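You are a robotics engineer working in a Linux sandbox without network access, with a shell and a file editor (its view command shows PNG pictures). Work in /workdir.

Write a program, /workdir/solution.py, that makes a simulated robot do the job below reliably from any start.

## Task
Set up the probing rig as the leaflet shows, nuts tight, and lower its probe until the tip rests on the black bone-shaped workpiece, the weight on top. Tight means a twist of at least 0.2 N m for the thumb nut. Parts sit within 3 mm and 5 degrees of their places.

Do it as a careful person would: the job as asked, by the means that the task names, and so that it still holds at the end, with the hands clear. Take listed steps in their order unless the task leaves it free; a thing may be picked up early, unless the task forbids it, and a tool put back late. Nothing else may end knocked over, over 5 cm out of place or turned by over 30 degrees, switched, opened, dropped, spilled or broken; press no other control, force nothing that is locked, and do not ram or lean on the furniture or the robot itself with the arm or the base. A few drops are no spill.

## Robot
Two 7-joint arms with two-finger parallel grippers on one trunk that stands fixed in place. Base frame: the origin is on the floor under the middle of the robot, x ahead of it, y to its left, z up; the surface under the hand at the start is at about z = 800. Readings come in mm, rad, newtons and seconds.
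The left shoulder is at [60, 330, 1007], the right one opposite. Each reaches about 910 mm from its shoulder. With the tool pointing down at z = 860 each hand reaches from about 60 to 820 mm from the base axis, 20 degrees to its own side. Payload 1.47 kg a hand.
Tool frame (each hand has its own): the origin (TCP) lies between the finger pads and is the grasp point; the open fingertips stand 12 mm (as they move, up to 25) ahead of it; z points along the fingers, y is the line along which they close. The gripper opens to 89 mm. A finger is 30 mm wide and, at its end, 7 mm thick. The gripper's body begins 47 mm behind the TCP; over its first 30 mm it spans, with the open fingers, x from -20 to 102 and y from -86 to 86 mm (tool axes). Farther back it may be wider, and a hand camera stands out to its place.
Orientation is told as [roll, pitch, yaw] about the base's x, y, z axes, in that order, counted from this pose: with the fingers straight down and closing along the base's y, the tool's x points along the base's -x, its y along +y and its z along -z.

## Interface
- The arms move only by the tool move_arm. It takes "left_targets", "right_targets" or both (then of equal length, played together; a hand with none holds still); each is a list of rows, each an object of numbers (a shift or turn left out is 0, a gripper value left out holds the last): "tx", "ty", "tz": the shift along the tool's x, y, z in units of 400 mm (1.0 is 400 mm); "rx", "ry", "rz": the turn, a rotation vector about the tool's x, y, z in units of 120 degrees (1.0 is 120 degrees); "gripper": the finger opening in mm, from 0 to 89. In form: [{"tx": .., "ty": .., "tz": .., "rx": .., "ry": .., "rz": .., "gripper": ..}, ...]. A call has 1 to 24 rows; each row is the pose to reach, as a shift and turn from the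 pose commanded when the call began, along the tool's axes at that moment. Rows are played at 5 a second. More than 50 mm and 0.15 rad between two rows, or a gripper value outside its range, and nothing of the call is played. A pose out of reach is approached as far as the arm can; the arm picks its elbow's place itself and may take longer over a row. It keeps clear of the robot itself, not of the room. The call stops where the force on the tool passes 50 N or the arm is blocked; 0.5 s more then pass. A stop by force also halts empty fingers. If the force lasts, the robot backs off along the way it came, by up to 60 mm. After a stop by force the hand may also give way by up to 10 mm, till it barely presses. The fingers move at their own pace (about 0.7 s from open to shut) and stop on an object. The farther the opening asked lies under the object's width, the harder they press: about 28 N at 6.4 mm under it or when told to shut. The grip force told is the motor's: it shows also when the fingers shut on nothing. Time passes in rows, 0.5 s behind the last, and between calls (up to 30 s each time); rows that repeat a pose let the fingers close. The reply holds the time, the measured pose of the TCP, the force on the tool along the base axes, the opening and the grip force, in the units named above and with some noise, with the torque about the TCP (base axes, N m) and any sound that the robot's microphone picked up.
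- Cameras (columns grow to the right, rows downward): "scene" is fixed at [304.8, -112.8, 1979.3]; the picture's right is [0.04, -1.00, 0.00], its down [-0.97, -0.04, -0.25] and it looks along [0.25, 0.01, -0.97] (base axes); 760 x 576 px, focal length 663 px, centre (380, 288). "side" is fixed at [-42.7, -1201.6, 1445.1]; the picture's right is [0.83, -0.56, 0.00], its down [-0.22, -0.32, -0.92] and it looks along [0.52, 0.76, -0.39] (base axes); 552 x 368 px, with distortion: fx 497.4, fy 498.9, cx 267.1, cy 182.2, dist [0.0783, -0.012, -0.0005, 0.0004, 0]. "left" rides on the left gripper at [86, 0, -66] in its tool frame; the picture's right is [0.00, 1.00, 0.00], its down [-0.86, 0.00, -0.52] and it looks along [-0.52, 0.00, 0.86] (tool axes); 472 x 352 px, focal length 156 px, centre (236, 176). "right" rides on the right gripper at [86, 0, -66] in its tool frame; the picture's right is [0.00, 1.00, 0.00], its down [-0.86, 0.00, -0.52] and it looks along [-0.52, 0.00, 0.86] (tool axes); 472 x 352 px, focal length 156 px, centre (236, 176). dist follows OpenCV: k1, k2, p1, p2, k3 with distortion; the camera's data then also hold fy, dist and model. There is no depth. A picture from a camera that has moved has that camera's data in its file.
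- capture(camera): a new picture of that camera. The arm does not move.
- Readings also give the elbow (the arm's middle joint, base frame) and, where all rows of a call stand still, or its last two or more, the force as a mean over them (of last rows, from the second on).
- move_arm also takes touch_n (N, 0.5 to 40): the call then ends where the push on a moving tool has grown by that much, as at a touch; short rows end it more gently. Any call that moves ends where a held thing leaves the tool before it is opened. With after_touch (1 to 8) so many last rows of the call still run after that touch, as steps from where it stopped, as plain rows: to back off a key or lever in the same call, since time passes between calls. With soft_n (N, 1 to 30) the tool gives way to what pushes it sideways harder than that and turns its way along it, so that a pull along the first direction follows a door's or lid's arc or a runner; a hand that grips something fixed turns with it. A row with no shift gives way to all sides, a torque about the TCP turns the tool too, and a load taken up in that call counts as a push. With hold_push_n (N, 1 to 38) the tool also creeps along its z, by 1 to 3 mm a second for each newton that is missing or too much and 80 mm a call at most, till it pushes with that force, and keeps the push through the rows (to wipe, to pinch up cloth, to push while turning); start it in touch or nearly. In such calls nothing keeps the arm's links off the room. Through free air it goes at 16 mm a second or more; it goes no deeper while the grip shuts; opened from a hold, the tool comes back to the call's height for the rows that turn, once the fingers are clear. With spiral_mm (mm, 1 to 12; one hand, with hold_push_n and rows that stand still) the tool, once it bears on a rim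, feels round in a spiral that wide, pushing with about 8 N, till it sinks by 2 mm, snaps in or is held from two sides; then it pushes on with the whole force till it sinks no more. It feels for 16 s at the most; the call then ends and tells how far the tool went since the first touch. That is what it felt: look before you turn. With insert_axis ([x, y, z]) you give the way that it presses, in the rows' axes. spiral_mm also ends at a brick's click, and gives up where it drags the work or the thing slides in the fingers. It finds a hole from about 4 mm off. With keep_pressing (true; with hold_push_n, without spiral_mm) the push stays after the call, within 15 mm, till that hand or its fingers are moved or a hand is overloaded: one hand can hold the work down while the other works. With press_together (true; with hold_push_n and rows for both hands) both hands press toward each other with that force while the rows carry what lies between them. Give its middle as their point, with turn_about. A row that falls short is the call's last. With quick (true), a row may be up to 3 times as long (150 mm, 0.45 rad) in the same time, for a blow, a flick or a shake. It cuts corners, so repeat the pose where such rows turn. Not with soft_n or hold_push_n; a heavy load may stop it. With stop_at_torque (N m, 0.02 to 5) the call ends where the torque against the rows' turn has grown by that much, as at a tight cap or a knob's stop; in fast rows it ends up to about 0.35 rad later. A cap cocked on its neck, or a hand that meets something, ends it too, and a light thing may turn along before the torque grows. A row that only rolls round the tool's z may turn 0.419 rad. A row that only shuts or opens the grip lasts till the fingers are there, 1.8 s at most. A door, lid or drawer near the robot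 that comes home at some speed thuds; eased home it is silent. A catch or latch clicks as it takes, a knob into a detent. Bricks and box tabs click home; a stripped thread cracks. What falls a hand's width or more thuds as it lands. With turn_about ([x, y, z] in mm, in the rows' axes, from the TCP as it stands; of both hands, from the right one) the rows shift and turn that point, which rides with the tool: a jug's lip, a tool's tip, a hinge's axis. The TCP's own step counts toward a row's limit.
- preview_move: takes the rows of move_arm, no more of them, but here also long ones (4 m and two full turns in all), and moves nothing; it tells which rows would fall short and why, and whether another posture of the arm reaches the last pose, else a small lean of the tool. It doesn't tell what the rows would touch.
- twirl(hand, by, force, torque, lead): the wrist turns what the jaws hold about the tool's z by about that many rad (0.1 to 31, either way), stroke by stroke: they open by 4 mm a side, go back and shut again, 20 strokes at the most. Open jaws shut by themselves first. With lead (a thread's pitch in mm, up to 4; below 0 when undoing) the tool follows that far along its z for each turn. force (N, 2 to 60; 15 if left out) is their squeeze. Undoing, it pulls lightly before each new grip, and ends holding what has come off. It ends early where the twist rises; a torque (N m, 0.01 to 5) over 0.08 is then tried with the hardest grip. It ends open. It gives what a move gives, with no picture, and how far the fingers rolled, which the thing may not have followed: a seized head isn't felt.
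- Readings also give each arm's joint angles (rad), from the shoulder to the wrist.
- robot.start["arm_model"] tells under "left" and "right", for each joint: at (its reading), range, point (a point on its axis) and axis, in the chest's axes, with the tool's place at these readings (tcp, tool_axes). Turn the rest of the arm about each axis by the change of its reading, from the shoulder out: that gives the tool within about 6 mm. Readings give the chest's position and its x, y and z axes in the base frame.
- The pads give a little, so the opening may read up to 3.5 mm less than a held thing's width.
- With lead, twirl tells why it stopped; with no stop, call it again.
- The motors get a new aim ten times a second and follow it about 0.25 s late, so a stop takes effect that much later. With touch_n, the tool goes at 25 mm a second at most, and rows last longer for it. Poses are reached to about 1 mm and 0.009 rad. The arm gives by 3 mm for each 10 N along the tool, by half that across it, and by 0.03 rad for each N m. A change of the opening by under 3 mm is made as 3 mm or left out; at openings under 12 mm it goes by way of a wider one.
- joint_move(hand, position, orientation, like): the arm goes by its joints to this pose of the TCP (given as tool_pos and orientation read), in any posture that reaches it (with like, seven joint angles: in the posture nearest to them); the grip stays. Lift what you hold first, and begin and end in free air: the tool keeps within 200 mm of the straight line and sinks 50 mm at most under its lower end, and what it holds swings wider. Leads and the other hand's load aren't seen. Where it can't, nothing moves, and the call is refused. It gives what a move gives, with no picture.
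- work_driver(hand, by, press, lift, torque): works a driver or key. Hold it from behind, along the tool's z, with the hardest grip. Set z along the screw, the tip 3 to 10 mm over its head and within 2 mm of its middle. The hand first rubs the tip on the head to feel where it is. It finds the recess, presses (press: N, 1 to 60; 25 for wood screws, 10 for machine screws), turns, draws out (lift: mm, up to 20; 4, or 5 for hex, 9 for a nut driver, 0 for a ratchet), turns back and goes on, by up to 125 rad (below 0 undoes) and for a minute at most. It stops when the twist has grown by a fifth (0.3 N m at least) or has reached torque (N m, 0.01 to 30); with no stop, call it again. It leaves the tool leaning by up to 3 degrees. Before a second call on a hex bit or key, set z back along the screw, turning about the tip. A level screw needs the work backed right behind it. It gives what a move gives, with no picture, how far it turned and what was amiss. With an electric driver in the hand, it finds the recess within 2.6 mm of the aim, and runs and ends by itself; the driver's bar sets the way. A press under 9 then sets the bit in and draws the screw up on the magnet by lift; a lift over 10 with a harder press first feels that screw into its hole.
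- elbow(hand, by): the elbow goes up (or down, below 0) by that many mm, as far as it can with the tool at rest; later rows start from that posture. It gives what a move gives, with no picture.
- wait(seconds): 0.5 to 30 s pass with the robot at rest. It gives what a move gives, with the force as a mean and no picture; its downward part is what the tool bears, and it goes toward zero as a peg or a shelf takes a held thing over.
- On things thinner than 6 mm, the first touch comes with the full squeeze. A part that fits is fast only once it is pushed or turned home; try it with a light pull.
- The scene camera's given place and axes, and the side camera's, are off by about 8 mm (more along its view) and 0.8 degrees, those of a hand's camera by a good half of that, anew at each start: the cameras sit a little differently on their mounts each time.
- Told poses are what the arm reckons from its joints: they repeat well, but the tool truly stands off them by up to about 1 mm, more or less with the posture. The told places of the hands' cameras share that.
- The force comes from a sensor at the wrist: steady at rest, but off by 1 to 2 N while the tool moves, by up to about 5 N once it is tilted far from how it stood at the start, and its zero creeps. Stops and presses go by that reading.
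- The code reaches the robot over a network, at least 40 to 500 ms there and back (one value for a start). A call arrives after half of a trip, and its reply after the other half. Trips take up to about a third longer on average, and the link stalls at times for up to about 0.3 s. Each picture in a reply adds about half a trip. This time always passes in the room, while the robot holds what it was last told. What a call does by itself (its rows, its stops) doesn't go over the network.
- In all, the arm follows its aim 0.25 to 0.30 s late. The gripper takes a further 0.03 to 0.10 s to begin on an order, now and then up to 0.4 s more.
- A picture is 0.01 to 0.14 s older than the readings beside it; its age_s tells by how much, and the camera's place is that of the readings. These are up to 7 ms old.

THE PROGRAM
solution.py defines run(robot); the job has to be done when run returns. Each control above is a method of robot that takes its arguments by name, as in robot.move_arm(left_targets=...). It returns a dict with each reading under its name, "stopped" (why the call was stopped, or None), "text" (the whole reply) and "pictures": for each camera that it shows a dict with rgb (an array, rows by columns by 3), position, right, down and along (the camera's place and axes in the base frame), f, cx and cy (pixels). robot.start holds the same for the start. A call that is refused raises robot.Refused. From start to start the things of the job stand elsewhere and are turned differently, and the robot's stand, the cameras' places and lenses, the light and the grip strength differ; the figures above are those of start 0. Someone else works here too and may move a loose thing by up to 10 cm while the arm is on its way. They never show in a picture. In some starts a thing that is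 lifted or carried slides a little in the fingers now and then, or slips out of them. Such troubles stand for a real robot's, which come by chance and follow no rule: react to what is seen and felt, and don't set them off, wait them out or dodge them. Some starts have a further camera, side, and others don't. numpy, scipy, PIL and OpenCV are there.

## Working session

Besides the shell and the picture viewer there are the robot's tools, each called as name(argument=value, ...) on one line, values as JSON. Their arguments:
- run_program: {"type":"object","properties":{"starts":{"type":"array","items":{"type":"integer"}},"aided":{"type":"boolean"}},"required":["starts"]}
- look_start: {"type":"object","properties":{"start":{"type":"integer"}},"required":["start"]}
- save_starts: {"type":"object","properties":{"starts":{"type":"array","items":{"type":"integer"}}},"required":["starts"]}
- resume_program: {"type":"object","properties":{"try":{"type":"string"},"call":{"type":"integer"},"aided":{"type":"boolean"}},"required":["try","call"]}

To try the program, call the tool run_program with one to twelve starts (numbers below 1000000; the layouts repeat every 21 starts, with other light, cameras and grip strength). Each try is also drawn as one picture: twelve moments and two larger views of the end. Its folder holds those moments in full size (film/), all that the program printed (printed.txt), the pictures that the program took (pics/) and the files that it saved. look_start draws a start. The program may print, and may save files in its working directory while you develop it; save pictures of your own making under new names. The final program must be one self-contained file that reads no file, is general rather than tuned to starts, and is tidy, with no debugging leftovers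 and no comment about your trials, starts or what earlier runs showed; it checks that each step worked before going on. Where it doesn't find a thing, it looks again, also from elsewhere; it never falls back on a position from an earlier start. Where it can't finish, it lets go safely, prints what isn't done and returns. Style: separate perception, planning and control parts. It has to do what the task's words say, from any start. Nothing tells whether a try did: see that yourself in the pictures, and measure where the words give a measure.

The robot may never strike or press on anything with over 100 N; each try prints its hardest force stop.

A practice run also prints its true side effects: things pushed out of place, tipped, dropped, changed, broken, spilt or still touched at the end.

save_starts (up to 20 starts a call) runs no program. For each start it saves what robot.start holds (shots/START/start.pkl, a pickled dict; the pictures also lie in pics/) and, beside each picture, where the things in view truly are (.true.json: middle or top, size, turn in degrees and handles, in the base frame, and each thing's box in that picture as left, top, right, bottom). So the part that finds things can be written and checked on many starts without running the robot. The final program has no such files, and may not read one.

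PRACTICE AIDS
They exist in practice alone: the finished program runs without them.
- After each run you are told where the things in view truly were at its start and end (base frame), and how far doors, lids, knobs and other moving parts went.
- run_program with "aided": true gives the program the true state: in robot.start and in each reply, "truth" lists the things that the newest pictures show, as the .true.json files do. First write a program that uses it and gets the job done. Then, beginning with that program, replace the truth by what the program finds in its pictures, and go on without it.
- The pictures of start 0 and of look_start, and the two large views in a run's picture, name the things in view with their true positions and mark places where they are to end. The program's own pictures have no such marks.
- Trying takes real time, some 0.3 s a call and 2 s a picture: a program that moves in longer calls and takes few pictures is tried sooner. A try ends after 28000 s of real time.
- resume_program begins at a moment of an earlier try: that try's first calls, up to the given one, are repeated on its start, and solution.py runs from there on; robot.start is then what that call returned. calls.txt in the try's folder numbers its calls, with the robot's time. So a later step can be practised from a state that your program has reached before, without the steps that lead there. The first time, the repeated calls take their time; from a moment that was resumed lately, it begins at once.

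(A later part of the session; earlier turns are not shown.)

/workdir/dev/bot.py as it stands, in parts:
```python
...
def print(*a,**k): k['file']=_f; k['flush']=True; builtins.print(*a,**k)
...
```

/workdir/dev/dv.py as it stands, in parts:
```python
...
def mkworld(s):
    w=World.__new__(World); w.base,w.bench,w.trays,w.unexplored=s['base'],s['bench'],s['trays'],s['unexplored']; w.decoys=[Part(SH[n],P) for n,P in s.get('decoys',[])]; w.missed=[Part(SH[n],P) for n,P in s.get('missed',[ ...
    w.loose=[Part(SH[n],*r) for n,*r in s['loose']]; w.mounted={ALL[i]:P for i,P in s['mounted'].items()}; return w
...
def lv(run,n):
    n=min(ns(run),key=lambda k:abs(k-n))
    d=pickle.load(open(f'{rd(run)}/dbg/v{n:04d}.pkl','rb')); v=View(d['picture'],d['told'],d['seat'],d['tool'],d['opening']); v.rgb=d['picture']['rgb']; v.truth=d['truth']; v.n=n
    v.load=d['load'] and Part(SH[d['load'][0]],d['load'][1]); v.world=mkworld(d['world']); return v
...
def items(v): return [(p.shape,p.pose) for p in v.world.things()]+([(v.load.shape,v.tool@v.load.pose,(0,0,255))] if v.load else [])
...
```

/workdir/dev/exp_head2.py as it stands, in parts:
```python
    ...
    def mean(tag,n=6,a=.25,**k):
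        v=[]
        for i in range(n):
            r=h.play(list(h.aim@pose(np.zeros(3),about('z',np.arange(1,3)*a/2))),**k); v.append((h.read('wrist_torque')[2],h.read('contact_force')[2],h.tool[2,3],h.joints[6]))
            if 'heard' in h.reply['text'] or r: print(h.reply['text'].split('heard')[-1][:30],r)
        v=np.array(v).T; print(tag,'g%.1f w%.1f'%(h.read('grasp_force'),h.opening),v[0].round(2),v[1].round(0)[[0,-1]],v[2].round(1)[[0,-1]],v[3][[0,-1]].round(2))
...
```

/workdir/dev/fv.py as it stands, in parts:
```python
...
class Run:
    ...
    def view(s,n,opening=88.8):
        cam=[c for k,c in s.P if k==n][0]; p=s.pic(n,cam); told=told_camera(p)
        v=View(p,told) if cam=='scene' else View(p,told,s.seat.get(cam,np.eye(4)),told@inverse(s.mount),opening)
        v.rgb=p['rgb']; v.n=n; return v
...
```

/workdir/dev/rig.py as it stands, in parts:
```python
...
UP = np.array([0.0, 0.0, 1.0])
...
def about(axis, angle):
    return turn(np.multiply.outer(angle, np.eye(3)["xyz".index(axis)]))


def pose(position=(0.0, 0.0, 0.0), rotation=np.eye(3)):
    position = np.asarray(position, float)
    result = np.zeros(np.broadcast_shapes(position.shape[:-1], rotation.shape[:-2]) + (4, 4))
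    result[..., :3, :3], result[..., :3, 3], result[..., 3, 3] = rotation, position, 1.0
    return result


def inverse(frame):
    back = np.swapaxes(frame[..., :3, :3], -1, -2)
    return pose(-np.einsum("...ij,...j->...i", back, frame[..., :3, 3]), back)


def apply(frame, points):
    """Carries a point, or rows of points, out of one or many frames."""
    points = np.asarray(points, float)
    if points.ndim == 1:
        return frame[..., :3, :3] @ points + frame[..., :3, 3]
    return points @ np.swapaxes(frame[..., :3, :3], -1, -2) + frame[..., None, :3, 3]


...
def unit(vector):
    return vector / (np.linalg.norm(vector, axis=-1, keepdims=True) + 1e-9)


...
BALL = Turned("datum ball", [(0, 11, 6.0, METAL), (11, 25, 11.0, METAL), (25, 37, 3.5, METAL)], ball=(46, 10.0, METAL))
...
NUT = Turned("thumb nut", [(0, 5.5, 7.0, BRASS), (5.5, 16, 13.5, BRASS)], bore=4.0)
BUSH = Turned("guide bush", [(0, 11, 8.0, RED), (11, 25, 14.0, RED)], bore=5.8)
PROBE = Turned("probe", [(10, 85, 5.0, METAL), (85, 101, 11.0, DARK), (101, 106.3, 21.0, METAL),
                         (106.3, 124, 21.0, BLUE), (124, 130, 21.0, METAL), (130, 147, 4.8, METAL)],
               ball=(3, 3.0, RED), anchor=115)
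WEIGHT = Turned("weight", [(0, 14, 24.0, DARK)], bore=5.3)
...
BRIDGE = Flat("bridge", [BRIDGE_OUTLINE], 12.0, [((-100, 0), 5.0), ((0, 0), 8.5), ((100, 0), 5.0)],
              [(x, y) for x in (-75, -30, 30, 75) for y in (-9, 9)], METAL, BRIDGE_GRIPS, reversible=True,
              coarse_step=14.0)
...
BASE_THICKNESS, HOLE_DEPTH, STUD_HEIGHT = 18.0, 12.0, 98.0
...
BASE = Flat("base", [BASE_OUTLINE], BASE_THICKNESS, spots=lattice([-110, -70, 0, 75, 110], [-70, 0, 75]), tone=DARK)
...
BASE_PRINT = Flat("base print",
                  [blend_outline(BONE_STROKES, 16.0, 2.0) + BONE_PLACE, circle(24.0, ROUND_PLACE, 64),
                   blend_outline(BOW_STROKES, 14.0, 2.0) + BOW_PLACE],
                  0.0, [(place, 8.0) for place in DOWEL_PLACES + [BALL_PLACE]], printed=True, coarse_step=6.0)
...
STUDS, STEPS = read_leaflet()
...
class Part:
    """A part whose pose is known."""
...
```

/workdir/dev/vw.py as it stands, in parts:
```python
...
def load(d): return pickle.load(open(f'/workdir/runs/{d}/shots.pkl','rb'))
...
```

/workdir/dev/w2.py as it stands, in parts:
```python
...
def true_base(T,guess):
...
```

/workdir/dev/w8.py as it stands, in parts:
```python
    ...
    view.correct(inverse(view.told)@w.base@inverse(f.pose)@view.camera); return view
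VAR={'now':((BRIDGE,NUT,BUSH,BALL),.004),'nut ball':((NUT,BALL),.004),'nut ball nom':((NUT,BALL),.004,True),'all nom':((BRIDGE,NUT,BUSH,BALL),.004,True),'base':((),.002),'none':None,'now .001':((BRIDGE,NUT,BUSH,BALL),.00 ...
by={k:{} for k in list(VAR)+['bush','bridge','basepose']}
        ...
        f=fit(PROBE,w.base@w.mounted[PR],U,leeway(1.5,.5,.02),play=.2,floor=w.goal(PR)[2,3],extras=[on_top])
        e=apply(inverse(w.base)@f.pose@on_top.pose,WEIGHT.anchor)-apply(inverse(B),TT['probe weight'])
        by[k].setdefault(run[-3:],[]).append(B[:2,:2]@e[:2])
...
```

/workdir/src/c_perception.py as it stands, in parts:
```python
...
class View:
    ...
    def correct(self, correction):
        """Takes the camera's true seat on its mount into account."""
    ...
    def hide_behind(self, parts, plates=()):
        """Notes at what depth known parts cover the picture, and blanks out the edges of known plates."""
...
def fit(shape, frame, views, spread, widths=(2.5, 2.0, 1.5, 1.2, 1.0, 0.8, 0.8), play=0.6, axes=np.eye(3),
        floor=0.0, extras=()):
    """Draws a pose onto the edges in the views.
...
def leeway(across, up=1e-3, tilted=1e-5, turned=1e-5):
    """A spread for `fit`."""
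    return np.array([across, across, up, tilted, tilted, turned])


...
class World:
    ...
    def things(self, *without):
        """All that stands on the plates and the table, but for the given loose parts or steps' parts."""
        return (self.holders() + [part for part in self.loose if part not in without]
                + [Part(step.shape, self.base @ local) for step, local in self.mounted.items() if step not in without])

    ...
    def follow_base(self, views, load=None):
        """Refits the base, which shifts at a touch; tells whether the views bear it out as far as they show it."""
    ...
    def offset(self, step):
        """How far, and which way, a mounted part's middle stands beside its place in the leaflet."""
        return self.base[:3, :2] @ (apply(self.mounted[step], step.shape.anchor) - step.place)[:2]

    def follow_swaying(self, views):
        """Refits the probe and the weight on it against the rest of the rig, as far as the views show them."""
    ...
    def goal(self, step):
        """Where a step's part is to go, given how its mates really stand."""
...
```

```bash
cd /workdir/dev && cat > g9.py <<'X'
from fv import *
from w2 import true_base
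END={178:((578,-23),180,[(670,28),(610,28),(618,-63),(538,-63),(547,22)],(547,22),(480,22),[(678,-63),(478,-62)],(576,-63)),
179:((459,12),-21,[(511,35),(411,-26),(436,63),(355,-4),(473,-42)],(473,-43),(534,-65),[(567,14),(380,85)],(473,48)),
180:((501,10),-169,[(580,79),(469,-37),(548,-21),(461,48),(522,67)],(461,48),(396,35),[(411,-48),(607,-9)],(506,-30)),
181:((577,23),2,[(616,64),(611,-22),(536,61),(548,-31),(488,-33)],(612,-22),(677,-19),[(676,66),(476,60)],(577,63)),
182:((646,57),-98,[(680,12),(607,155),(599,95),(597,31),(691,91)],(598,31),(589,-34),[(699,151),(673,-47)],(684,51)),
183:((562,5),-175,[(526,-39),(527,47),(606,-32),(590,59),(650,64)],(527,46),(461,42),[(665,-28),(466,-43)],(563,-37)),
184:((652,-31),-86,[(610,-66),(689,12),(598,-3),(594,57),(695,-67)],(610,-66),(614,-132),[(700,-127),(685,73)],(689,-28)),
185:((571,6),-83,[(606,51),(531,-31),(516,31),(508,91),(616,-29)],(531,-32),(539,-97),[(599,111),(623,-88)],(610,13)),
186:((535,-26),-92,[(488,-56),(486,68),(576,13),(484,8),(573,-67)],(488,-56),(486,-122),[(579,73),(571,-127)],(572,-27)),
187:((512,68),100,[(551,107),(579,-14),(479,22),(466,101),(569,45)],(552,107),(540,172),[(489,-37),(456,161)],(473,60)),
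188:((657,17),-95,[(699,54),(613,113),(608,54),(693,-26),(609,-11)],(610,-10),(604,-76),[(705,114),(688,-86)],(694,13))}
def truth(b,yaw,dw,rd_,ball,cols,wt):
    T=[dict(name='probing base',centre=b),dict(name='round workpiece',centre=rd_),dict(name='datum ball',centre=ball)]+[dict(name='locating dowel',centre=c) for c in dw]+[dict(name='bridge column',centre=c) for c in cols]
    return true_base(T,pose([*b,818],about('z',np.radians(yaw)))),np.array([*wt,981.])
def cases():
    for k,e in END.items():
        run=f'038_start{k}'; R=Run(run); R.seat,nx,s=pickle.load(open(f'sv/{run}.pkl','rb')); w=mkworld(s); B,W=truth(*e)
        w.loose=[]; w.base=B.copy()
        for st in STEPS: w.mounted[st]=pose(st.place)
        V=[R.view(n,84.) for n,c in R.P[-3:]]
        yield k,w,V,B,W
if __name__=='__main__':
    out=[]
    for k,w,V,B,W in cases():
        w.follow_base(V); w.follow_base(V); w.follow_swaying(V)
        t=(W-apply(B,[0,40,0.]))[:2]; e=w.offset(STEPS[16])[:2]; out.append(e-t)
        print(k,'true',t.round(1),np.linalg.norm(t).round(1),'est',e.round(1),np.linalg.norm(e).round(1),'err',(e-t).round(1),'az',[int(np.degrees(np.arctan2(*(W-v.eye)[1::-1]))) for v in V],'d',[int(np.linalg.norm(W-v.eye)) for v in V],'h',[int((v.eye-W)[2]) for v in V])
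    print(np.mean(out,0),np.std(out,0))
X
python3 g9.py
```

```text
178 true [-1.9  0.2] 1.9 est [-2.4 -1.1] 2.6 err [-0.5 -1.3] az [-50, 74, 87] d [148, 122, 122] h [49, 29, 29]
179 true [-0.4 -1.1] 1.1 est [-0.1 -0.7] 0.8 err [0.3 0.3] az [-91, -79, 22] d [124, 125, 123] h [29, 28, 28]
180 true [-2.7 -0.9] 2.8 est [-1.3 -0.2] 1.3 err [1.4 0.7] az [-43, 80, 93] d [159, 130, 131] h [56, 36, 37]
181 true [1.  0.5] 1.1 est [ 1.3 -0.1] 1.3 err [ 0.4 -0.6] az [-85, -72, 50] d [116, 116, 145] h [27, 27, 47]
182 true [-1.8 -0.6] 1.9 est [-1.1 -0.6] 1.2 err [0.7 0. ] az [-81, -24, 33] d [171, 126, 150] h [92, 26, 46]
183 true [-2.6 -1.8] 3.1 est [-1.9 -1. ] 2.2 err [0.7 0.8] az [-49, 74, 86] d [150, 122, 122] h [45, 26, 25]
184 true [-3.1 -0.2] 3.1 est [-1.8 -0.6] 1.9 err [ 1.3 -0.4] az [-32, 25, 83] d [149, 120, 176] h [50, 30, 70]
185 true [-1.   1.9] 2.2 est [-1.   1.8] 2.1 err [-0.  -0.1] az [-87, -29, 27] d [127, 140, 115] h [62, 40, 20]
186 true [-2.6  0.3] 2.6 est [-2.8 -0.2] 2.8 err [-0.1 -0.5] az [-27, 32, 90] d [127, 114, 116] h [35, 54, 54]
187 true [ 0.4 -1.4] 1.5 est [ 0.8 -1.5] 1.7 err [ 0.4 -0.1] az [-89, 12, 25] d [164, 120, 120] h [91, 26, 26]
188 true [-2.6 -0.9] 2.8 est [-1.9 -1. ] 2.1 err [ 0.8 -0. ] az [-84, -27, 31] d [180, 122, 148] h [72, 32, 52]
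[ 0.48 -0.1 ] [0.55 0.57]
```

```bash
cd /workdir/dev && cat > w10.py <<'X'
from g9 import *
E=pickle.load(open('wev.pkl','rb'))
PR,WE,BU,BR=STEPS[15],STEPS[16],STEPS[14],STEPS[11]
def allcases():
    for run,n,N,B,TT in E:
        V=[lv(run,m) for m in N]; w=V[-1].world
        for s in (PR,WE):
            if s not in w.mounted: w.mounted[s]=inverse(w.base)@w.goal(s)
        yield int(run[-3:]),w,V,B,TT['probe weight']
    yield from cases()
def onrig(w,view,shapes,rot,nominal=False):
    view=copy.copy(view); view.hide_behind(w.things())
    firm=[Part(s.shape,pose(s.place) if nominal else l) for s,l in w.mounted.items() if s.shape in shapes]
    f=fit(BASE_PRINT,w.base,[view],leeway(1.2,1.0,rot,rot),(2.0,1.5,1.2,1.0,.8,.8),0.0,extras=[Part(BASE,pose(-BASE_THICKNESS*UP)),*firm])
    view.correct(inverse(view.told)@w.base@inverse(f.pose)@view.camera); return view
VAR={'now':((BRIDGE,NUT,BUSH,BALL),.004),'nut ball':((NUT,BALL),.004),'nut ball .001':((NUT,BALL),.001),'now .001':((BRIDGE,NUT,BUSH,BALL),.001),'now .0003':((BRIDGE,NUT,BUSH,BALL),.0003),'nobush .001':((BRIDGE,NUT,BALL),.001),'nobridge .001':((BUSH,NUT,BALL),.001)}
if __name__=='__main__':
  rows=[]
  for i,(k,w,V,B,W) in enumerate(allcases()):
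    if i%2!=int(sys.argv[1]): continue
    w.follow_base(V); w.follow_swaying(V)
    on_top = Part(WEIGHT, pose(np.subtract(WE.place, PR.place))); r=dict(k=k,t=(W-apply(B,[0,40,0.]))[:2],sight=np.array([unit(W-v.eye) for v in V]))
    for name,a in VAR.items():
        U=[onrig(w,v,*a) for v in V]
        for v in U: v.hide_behind(w.things(PR,WE))
        f=fit(PROBE,w.base@w.mounted[PR],U,leeway(1.5,.5,.02),play=.2,floor=w.goal(PR)[2,3],extras=[on_top])
        r[name]=(apply(f.pose@on_top.pose,WEIGHT.anchor)-apply(w.base,[0,40,0.]))[:2]; r[name+' tilt']=f.pose[:2,2]
    rows.append(r)
  pickle.dump(rows,open(f'w10_{sys.argv[1]}.pkl','wb'))
X
export OMP_NUM_THREADS=1; python3 w10.py 0 & python3 w10.py 1; wait; cat > w11.py <<'X'
from dv import *
R=sum((pickle.load(open(f'w10_{i}.pkl','rb')) for i in (0,1)),[])
t=np.array([r['t'] for r in R]); S=np.array([r['sight'].mean(0)[:2] for r in R]); K=np.array([r['k'] for r in R])
wt=np.array([1/np.sqrt(np.sum(K==k))**.5 for k in K])
for name in [n for n in R[0] if n not in('k','t','sight') and 'tilt' not in n]:
    e=np.array([r[name] for r in R])-t; tl=np.array([r[name+' tilt'] for r in R]); th=tl/np.maximum(np.linalg.norm(tl,axis=1,keepdims=True),.008)
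    out=[]
    for lab,F in (('x',[np.tile([1.,0],(len(R),1))]),('sight',[S]),('both',[np.tile([1.,0],(len(R),1)),S]),('sight+lean',[S,tl*100,th,e+t])):
        A=np.stack([(f*wt[:,None]).ravel() for f in F],1); y=(e*wt[:,None]).ravel(); x=np.linalg.lstsq(A,y,rcond=None)[0]
        out.append(f'{lab} {x.round(2)} {np.sqrt(np.sum((y-A@x)**2)/np.sum(wt**2)/2):.3f}')
    print(name,f'raw {np.sqrt(np.sum((e*wt[:,None])**2)/np.sum(wt**2)/2):.3f}',*out,sep=' | ')
X
python3 w11.py
```

```text
now | raw 0.619 | x [0.42] 0.544 | sight [0.67] 0.552 | both [0.28 0.33] 0.536 | sight+lean [ 0.69 -0.03 -0.48  0.2 ] 0.531
nut ball | raw 0.631 | x [0.52] 0.512 | sight [0.68] 0.563 | both [0.49 0.08] 0.512 | sight+lean [ 0.74 -0.1  -0.45  0.29] 0.530
nut ball .001 | raw 0.677 | x [0.52] 0.568 | sight [0.43] 0.652 | both [ 0.72 -0.45] 0.554 | sight+lean [ 0.54 -0.23 -0.51  0.44] 0.598
now .001 | raw 0.581 | x [0.45] 0.487 | sight [0.51] 0.540 | both [ 0.49 -0.09] 0.487 | sight+lean [ 0.54  0.02 -0.35  0.12] 0.527
now .0003 | raw 0.595 | x [0.44] 0.507 | sight [0.49] 0.558 | both [ 0.49 -0.12] 0.505 | sight+lean [ 0.53 -0.01 -0.35  0.16] 0.544
nobush .001 | raw 0.621 | x [0.51] 0.508 | sight [0.56] 0.575 | both [ 0.57 -0.14] 0.506 | sight+lean [ 0.59 -0.06 -0.4   0.23] 0.554
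nobridge .001 | raw 0.604 | x [0.43] 0.522 | sight [0.35] 0.587 | both [ 0.6 -0.4] 0.509 | sight+lean [ 0.43 -0.1  -0.42  0.27] 0.563
```

```bash
cd /workdir && ls && ls src dev | head -150 && wc -l src/* solution.py && cmp solution.py dev/solution_037.py && cat build.py && cat dev/ed.py
```

```text
build.py
cfg.json
dev
lg.py
mem.txt
mont.py
pics
runs
shots
solution.py
src
src_old_1
src_old_2
src_old_3
src_old_4
src_old_5
src_old_6
src_old_7
src_old_8
src_old_9
start0
summ.py
dev:
__pycache__
ba.py
bench.py
bot.py
c1.py
data.py
dv.py
ed.py
epi.py
epi_rec.py
exp.py
exp_head.py
exp_head2.py
f1.pkl
f1.py
f2.py
fv.py
g1.pkl
g1.py
g2.py
g3.py
g4.py
g5.py
g5.txt
g6.py
g7.py
g8.py
g9.py
kin.py
l1.py
l2.py
m1.py
mkck.py
o1.txt
o2.txt
p1.py
p2.py
q1.py
q2.py
r1.py
r2.py
r3.py
r4.py
r5.py
rig.py
s1.py
s2.py
s3.py
solution_029.py
solution_037.py
sv
t1.py
t1b.py
t2.py
t3.py
t4.py
t5.py
t6.py
t7.py
t8.py
top.py
u1.py
u2.py
u3.py
vw.py
w1.py
w10.py
w10_0.pkl
w10_1.pkl
w11.py
w2.py
w3.py
w4.py
w5.py
w6.py
w7.py
w8.py
w9.py
wev.pkl
wrows.pkl
x1.py
x2.py

src:
a_geometry.py
b_shapes.py
c_perception.py
d_planning.py
e_control.py
f_job.py
   197 src/a_geometry.py
   383 src/b_shapes.py
   835 src/c_perception.py
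   685 src/d_planning.py
   319 src/e_control.py
   486 src/f_job.py
  2905 solution.py
  5810 total
import glob,sys
src=''.join(open(f).read() for f in sorted(glob.glob('/workdir/src/*.py'))).rstrip()+'\n'
open('/workdir/dev/rig.py','w').write(src)
if len(sys.argv)>1:
    if sys.argv[1]!='final': src+='\n\n'+open(sys.argv[1]).read()
    open('/workdir/solution.py','w').write(src)
def sub(f,a,b,n=1):
    s=open('/workdir/src/'+f).read(); assert s.count(a)>=1,(f,a); assert n!=1 or s.count(a)==1,(f,a,s.count(a)); open('/workdir/src/'+f,'w').write(s.replace(a,b))
def cut(f,a,b,new):
    s=open('/workdir/src/'+f).read(); assert s.count(a)==1,(f,a,s.count(a)); i=s.index(a); j=s.index(b,i+1) if b else len(s); open('/workdir/src/'+f,'w').write(s[:i]+new+s[j:])
A,B,C,D,E,F='a_geometry.py','b_shapes.py','c_perception.py','d_planning.py','e_control.py','f_job.py'
```

```bash
cd /workdir && cat src/a_geometry.py && sed -n 1,200p src/b_shapes.py
```

```text
"""Sets up the probing rig as its leaflet shows.

The file has five parts: geometry, the shapes of things, perception, planning and control, followed by the job
itself. Lengths are in mm, angles in rad, and poses are 4 x 4 matrices in the robot's base frame.
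"""

import contextlib
import copy
import functools
import itertools
import warnings
from dataclasses import dataclass

import cv2
import numpy as np
from scipy.optimize import least_squares
from scipy.spatial.transform import Rotation


class Setback(Exception):
    """Something did not work out; the job looks again, at `spot` if one is given, and makes a new try."""

    def __init__(self, reason, spot=None):
        super().__init__(reason)
        self.spot = spot


# ======================================================================================================================
# Geometry
# ======================================================================================================================

UP = np.array([0.0, 0.0, 1.0])
FINGERS_DOWN = np.diag([-1.0, 1.0, -1.0])


def turn(vector):
    """Rotation matrices for one or many rotation vectors."""
    vector = np.asarray(vector, float)
    return Rotation.from_rotvec(vector.reshape(-1, 3)).as_matrix().reshape(vector.shape[:-1] + (3, 3))


def turn_vector(rotation):
    return Rotation.from_matrix(rotation).as_rotvec()


def about(axis, angle):
    return turn(np.multiply.outer(angle, np.eye(3)["xyz".index(axis)]))


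def pose(position=(0.0, 0.0, 0.0), rotation=np.eye(3)):
    position = np.asarray(position, float)
    result = np.zeros(np.broadcast_shapes(position.shape[:-1], rotation.shape[:-2]) + (4, 4))
    result[..., :3, :3], result[..., :3, 3], result[..., 3, 3] = rotation, position, 1.0
    return result


def inverse(frame):
    back = np.swapaxes(frame[..., :3, :3], -1, -2)
    return pose(-np.einsum("...ij,...j->...i", back, frame[..., :3, 3]), back)


def apply(frame, points):
    """Carries a point, or rows of points, out of one or many frames."""
    points = np.asarray(points, float)
    if points.ndim == 1:
        return frame[..., :3, :3] @ points + frame[..., :3, 3]
    return points @ np.swapaxes(frame[..., :3, :3], -1, -2) + frame[..., None, :3, 3]


def shifted(frame, shift):
    return pose(frame[..., :3, 3] + shift, frame[..., :3, :3])


def raised(frame, height):
    return shifted(frame, np.multiply.outer(height, UP))


def twisted(frame, twist, pivot):
    """The frame after a shift (twist[:3]) and a turn (twist[3:]) about the pivot."""
    spin = turn(twist[..., 3:])
    position = np.einsum("...ij,...j->...i", spin, frame[..., :3, 3] - pivot) + pivot + twist[..., :3]
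    return pose(position, spin @ frame[..., :3, :3])


def between(start, end, fraction):
    spin = turn(np.multiply.outer(fraction, turn_vector(end[:3, :3] @ start[:3, :3].T)))
    return pose(start[:3, 3] + np.multiply.outer(fraction, end[:3, 3] - start[:3, 3]), spin @ start[:3, :3])


def gap(first, second):
    """Distance and angle between two poses."""
    return (np.linalg.norm(first[:3, 3] - second[:3, 3]),
            np.linalg.norm(turn_vector(first[:3, :3] @ second[:3, :3].T)))


def apart(first, second):
    """Distance between points as seen from above."""
    return np.linalg.norm((first - second)[..., :2], axis=-1)


def unit(vector):
    return vector / (np.linalg.norm(vector, axis=-1, keepdims=True) + 1e-9)


def tilt(frame):
    return np.arccos(np.clip(frame[..., 2, 2], -1.0, 1.0))


def heading(frame):
    return np.arctan2(frame[..., 1, 0], frame[..., 0, 0])


def swing(source, target):
    """The smallest rotation that takes one unit vector onto another."""
    axis = np.cross(source, target)
    angle = np.arctan2(np.linalg.norm(axis, axis=-1), np.sum(source * target, -1))
    return turn(unit(axis + [1e-7, 0.0, 0.0]) * angle[..., None])


def aligned(frame, direction, pivot=(0.0, 0.0, 0.0)):
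    """The frame turned about one of its own points until its z has the given direction."""
    rotation = swing(frame[:3, 2], direction) @ frame[:3, :3]
    return pose(apply(frame, pivot) - rotation @ pivot, rotation)


def tool_rotation(facing, lean=0.0):
    """Fingers down with the camera towards `facing`; a positive lean points them that way and raises the camera."""
    return about("z", facing) @ about("y", -np.asarray(lean)) @ np.diag([1.0, -1.0, -1.0])


def rotation_from_axes(axes):
    return Rotation.from_matrix(np.transpose(axes)).as_matrix()


def rotation_from_reading(angles):
    return Rotation.from_euler("xyz", angles).as_matrix() @ FINGERS_DOWN


def reading_from_rotation(rotation):
    with warnings.catch_warnings():
        warnings.simplefilter("ignore")
        return Rotation.from_matrix(rotation @ FINGERS_DOWN).as_euler("xyz")


def lattice(*axes):
    return np.stack(np.meshgrid(*axes, indexing="ij"), -1).reshape(-1, len(axes))


def spaced(low, high, step):
    return np.linspace(low, high, int(np.ceil((high - low) / step - 1e-6)) + 1)


def circle(radius, centre=(0.0, 0.0), count=32):
    angles = np.arange(count) * 2 * np.pi / count
    return np.c_[np.cos(angles), np.sin(angles)] * radius + centre


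def rectangle(x_low, x_high, y_low, y_high):
    return np.array([[x_low, y_low], [x_high, y_low], [x_high, y_high], [x_low, y_high]], float)


def at_height(points, height):
    return np.c_[points, np.full(len(points), float(height))]


def prism(outline, low, high):
    return np.vstack([at_height(outline, low), at_height(outline, high)])


def walk(loop, step, least=8):
    """Evenly spaced points on a closed polygon, with their directions and their spacing."""
    closed = np.vstack([loop, loop[:1]])
    along = np.r_[0.0, np.cumsum(np.linalg.norm(np.diff(closed, axis=0), axis=1))]
    count = max(least, int(round(along[-1] / step)))

    def point(distance):
        return np.stack([np.interp(distance % along[-1], along, closed[:, k]) for k in range(2)], -1)

    stations = (np.arange(count) + 0.5) * along[-1] / count
    return point(stations), unit(point(stations + 1.5) - point(stations - 1.5)), along[-1] / count


def blend_outline(strokes, fillet, grow=0.0):
    """Outline of round-ended strokes (start, end, radius) with filleted inner corners, counter-clockwise."""
    scale, half = 5.0, 100.0
    canvas = np.zeros((int(2 * half * scale),) * 2, np.uint8)
    grid = lattice(*[np.arange(len(canvas)) / scale - half] * 2)[:, ::-1]
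    for start, end, radius in strokes:
        start, span = np.array(start, float), np.subtract(end, start)
        along = np.clip((grid - start) @ span / max(span @ span, 1e-9), 0.0, 1.0)
        inside = np.linalg.norm(grid - start - along[:, None] * span, axis=1) <= radius + fillet
        canvas |= inside.reshape(canvas.shape)
    depth = cv2.distanceTransform(canvas, cv2.DIST_L2, cv2.DIST_MASK_PRECISE) / scale
    loops, _ = cv2.findContours(np.uint8(depth > fillet - grow), cv2.RETR_EXTERNAL, cv2.CHAIN_APPROX_NONE)
    return loops[0][::-4, 0] / scale - half


# ======================================================================================================================
# Shapes of the parts, the bench and the hand
# ======================================================================================================================

METAL, DARK, RED, BRASS, BLUE = range(5)


@dataclass
class Marks:
    """What a shape shows to each of N eyes: M edge points with direction and visible length, and K colour spots."""

    points: np.ndarray
    tangents: np.ndarray
    lengths: np.ndarray
    spots: np.ndarray
    spot_weights: np.ndarray
    tones: np.ndarray


@dataclass
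class Grip:
    """A line along a part's z on which the pads can close, across the part's y after a turn by `angle`."""

    place: tuple
    angle: float
    width: float
    low: float
    high: float
    most_lean: float
    price: float = 0.0


class Turned:
    """A body of revolution about z with its foot at the origin: sections (low, high, radius, tone) and a ball."""

    printed = False
    round = True
    ELEVATIONS = np.radians(np.arange(-87.5, 88.0, 5.0))

    def __init__(self, name, sections, bore=0.0, ball=None, anchor=None, chamfer=0.0):
        self.name, self.bore, self.ball = name, bore, ball
        self.reversible = len(sections) == 1
        self.sections = [(low + chamfer, high - chamfer, radius - chamfer / 6, tone)
                         for low, high, radius, tone in sections]
        self.solids = [section[:3] for section in sections]
        self.pieces = [prism(circle(radius, count=16), a, b) for low, high, radius in self.solids
                       for a, b in itertools.pairwise(spaced(low, high, 9.0))]
        if ball:
            centre, radius, _ = ball
            self.solids.append((centre - 0.55 * radius, centre + 0.55 * radius, 0.9 * radius))
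            self.pieces.append(np.vstack([at_height(circle(radius * np.cos(a), count=12), centre + radius * np.sin(a))
                                          for a in np.radians([-80, -40, 0, 40, 80])]))
        self.skin = np.unique(np.vstack(self.pieces), axis=0)
        self.height = self.skin[:, 2].max()
        self.radius = max(solid[2] for solid in self.solids)
        self.anchor = np.array([0.0, 0.0, anchor or self.height / 2])
        self.size = max(self.height / 2, self.radius)
        self.cue = max(section[3] for section in sections)
        widest = [solid for solid in self.solids if solid[2] == self.radius]
        most_lean = 1.75 if self.reversible else np.pi
        self.grips = [Grip((0.0, 0.0), 0.0, 2 * self.radius, widest[0][0], widest[-1][1], most_lean)]
        self.core = np.vstack([at_height(circle(0.6 * radius, count=4), z) for low, high, radius in self.solids
                               for z in spaced(low + 2.0, high - 2.0, 6.0)])
        views = [self._seen_from(self.anchor + 170.0 * np.array([np.cos(e), 0.0, np.sin(e)]), self.size / 3.5)
                 for e in self.ELEVATIONS]
        self.table = [np.float32([view[k] for view in views]) for k in range(5)]
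        self.tones = views[0][5]

    def contains(self, points):
        radii, heights = np.hypot(points[:, 0], points[:, 1]), points[:, 2]
        return np.any([(heights > low + 1.5) & (heights < high - 1.5) & (radii < radius - 1.5)
                       for low, high, radius in self.solids], 0)

    def marks(self, eyes, fine):
        azimuth = np.arctan2(eyes[:, 1], eyes[:, 0])
        reach = np.hypot(eyes[:, 0], eyes[:, 1])
        if fine:
            *arrays, tones = self._seen_from(np.array([reach[0], 0.0, eyes[0, 2]]), 1.8)
            points, tangents, lengths, spots, weights = (array[None] for array in arrays)
        else:
            elevation = np.arctan2(eyes[:, 2] - self.anchor[2], reach)
            index = np.clip((elevation / np.pi + 0.5) * len(self.ELEVATIONS), 0, len(self.ELEVATIONS) - 1).astype(int)
            points, tangents, lengths, spots, weights = (array[index] for array in self.table)
            tones = self.tones
        spin = np.zeros((len(eyes), 3, 3), np.float32)
        spin[:, 0, 0] = spin[:, 1, 1] = np.cos(azimuth)
        spin[:, 0, 1], spin[:, 1, 0], spin[:, 2, 2] = np.sin(azimuth), -np.sin(azimuth), 1.0
        return Marks(points @ spin, tangents @ spin, lengths, spots @ spin, weights, tones)

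    def _seen_from(self, eye, step):
        """Rims, limbs and colour spots as seen from an eye in the x-z plane."""
        edges, spots = [], []

        def add_ring(height, radius, shown=True):
            ring = circle(1.0, count=max(8, 2 * int(np.pi * radius / step)))
            edges.append((at_height(ring * radius, height), at_height(ring[:, ::-1] * [-1, 1], 0.0),
                          np.full(len(ring), shown * 2 * np.pi * radius / len(ring))))

        for height, radius in sorted({(z, r) for low, high, r, _ in self.sections for z in (low, high)}):
            add_ring(height, radius)
        if self.bore:
            add_ring(self.sections[-1][1], self.bore, eye[2] > self.height)
            add_ring(0.0, self.bore, eye[2] < 0.0)
        for low, high, radius, tone in self.sections:
            count = max(1, int(round((high - low) / step)))
            heights = low + (np.arange(count) + 0.5) * (high - low) / count
            grazing = np.arccos(min(1.0, radius / max(eye[0], 1e-6)))
            for side in (-1.0, 1.0):
                limb = np.tile([radius * np.cos(grazing), side * radius * np.sin(grazing)], (count, 1))
                edges.append((np.c_[limb, heights], np.tile(UP, (count, 1)),
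                              np.full(count, (grazing > 0.3) * (high - low) / count)))
            wall = radius * np.array([[0.87, -0.5], [0.87, 0.5]])
            face = circle(0.75 * radius, count=4)
            spots += [(p, tone, radius * (high - low)) for p in at_height(wall, (low + high) / 2)]
            spots += [(p, tone, radius * radius * 0.8) for p in at_height(face, high if eye[2] > high else low)]
        if self.ball:
            height, radius, tone = self.ball
            sight = unit(eye - height * UP)
            plane = np.array([[0.0, 1.0, 0.0], np.cross(sight, [0.0, 1.0, 0.0])])
            ring = circle(1.0, count=max(8, 2 * int(np.pi * radius / step)))
            edges.append((height * UP + radius * ring @ plane, (ring[:, ::-1] * [-1, 1]) @ plane,
                          np.full(len(ring), 2 * np.pi * radius / len(ring))))
            spots.append((height * UP + radius * sight, tone, np.pi * radius * radius))
        points, tangents, lengths = (np.concatenate(column) for column in zip(*edges))
        places, tones, areas = (np.array(column) for column in zip(*spots))
        return points, tangents, lengths * self._open(points, eye), places, areas * self._open(places, eye), tones

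    def _open(self, points, eye):
        """Which points the body itself does not hide from the eye."""
        rays = eye - points
        rise = np.where(np.abs(rays[:, 2]) < 1e-6, 1e-6, rays[:, 2])
        nearest = -np.sum(points[:, :2] * rays[:, :2], 1) / (np.sum(rays[:, :2] ** 2, 1) + 1e-9)
        hidden = np.zeros(len(points), bool)
        for low, high, radius, *_ in self.sections + self.solids[len(self.sections):]:
            first, last = np.sort([(low + 0.1 - points[:, 2]) / rise, (high - 0.1 - points[:, 2]) / rise], axis=0)
            closest = points[:, :2] + np.clip(nearest, np.maximum(first, 0.0), last)[:, None] * rays[:, :2]
            hidden |= (last > 0.0) & (np.hypot(*closest.T) < radius - 0.1)
        return ~hidden


class Flat:
    """Outlines drawn up along z from the origin, with round holes (centre, radius) through them."""

    round = False
    cue = DARK

    def __init__(self, name, outlines, height, holes=(), spots=(), tone=METAL, grips=(), reversible=False,
                 printed=False, coarse_step=8.0):
        self.name, self.outlines, self.height, self.holes = name, outlines, height, holes
        self.grips, self.reversible, self.printed = grips, reversible, printed
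        corners = np.vstack(outlines)
        self.anchor = np.r_[(corners.min(0) + corners.max(0)) / 2, height / 2]
        self.size, self.breadth = np.ptp(corners, axis=0).max() / 2, np.ptp(corners[:, 1])
        self.spots = at_height(np.reshape(spots, (-1, 2)), height)
        self.tones = np.full(len(self.spots), tone)
        self.core = self.spots - height / 2 * UP
        self.edges = {False: self._edges(coarse_step, bool(grips)), True: self._edges(2.5, not printed)}
        rim = np.vstack([walk(outline, 2.5)[0] for outline in outlines])
        self.skin = prism(rim, 0.0, height)
        cuts = spaced(corners[:, 0].min(), corners[:, 0].max(), 8.0)
        self.pieces = [prism(rim[(rim[:, 0] > a - 2.6) & (rim[:, 0] < b + 2.6)], 0.0, height)
                       for a, b in itertools.pairwise(cuts)] if holes else [prism(corners, 0.0, height)]

    def _edges(self, step, with_foot):
        """Rows of point, direction, length, whether the edge lies at the foot, and whether it is on an outline."""
        loops = [(outline, True) for outline in self.outlines]
        loops += [(circle(radius, centre), False) for centre, radius in self.holes]
        rows = []
        for (loop, outer), at_foot in itertools.product(loops, (False, True)[:1 + with_foot]):
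            points, tangents, length = walk(loop, step)
            rows.append(np.c_[at_height(points, 0.0 if at_foot else self.height), at_height(tangents, 0.0),
                              np.tile([length, at_foot, outer], (len(points), 1))])
        return np.float32(np.vstack(rows))

    def contains(self, points):
        outline = np.float32(self.outlines[0])
        return np.array([1.5 < z < self.height - 1.5 and cv2.pointPolygonTest(outline, (x, y), True) > 1.5
                         for x, y, z in points.tolist()])

    def marks(self, eyes, fine):
        edges = self.edges[fine]
        points, tangents, lengths = edges[:, :3], edges[:, 3:6], edges[:, 6]
        shown = np.where(edges[:, 7] > 0.0, eyes[:, 2:] < 0.0, eyes[:, 2:] > self.height)
        spots = self.spots[None]
        if fine or self.grips:
            walls = np.cross(tangents, np.float32(UP)) * edges[:, 8:]
            shown |= eyes @ walls.T - np.sum(points * walls, 1) > 0.1 * np.linalg.norm(eyes, axis=1, keepdims=True)
            spots = spots + np.outer(np.clip(eyes[:, 2] - self.height, -self.height, 0.0), UP)[:, None]
        return Marks(points[None], tangents[None], lengths * shown, spots, np.ones((1, len(self.spots))), self.tones)


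BONE_STROKES = [((-40, 0), (-40, 0), 24.0), ((-40, 0), (40, 0), 11.0), ((40, 0), (40, 0), 16.0)]
BOW_SPINE = [(-30.0, 0.0), (-17.4, 10.1), (0.0, 14.9), (17.4, 10.1), (30.0, 0.0)]
BOW_STROKES = [(a, b, 14.5) for a, b in itertools.pairwise(BOW_SPINE)]
BRIDGE_OUTLINE = np.vstack([circle(5.0, corner, 16)[np.arange(4 * k, 4 * k + 5) % 16]
                            for k, corner in enumerate([(112, 12), (-112, 12), (-112, -12), (112, -12)])])

BONE_GRIPS = [Grip((7.5, 0.0), 0.0, 22.0, 0.0, 26.0, 0.45)] + [
    Grip((-40.0, 0.0), angle, 48.0, 0.0, 26.0, 0.55, 2.0) for angle in np.radians([-25, 0, 25])]
BOW_GRIPS = [Grip((0.0, 11.4), 0.0, 36.0, 0.0, 26.0, 0.1)] + [
```

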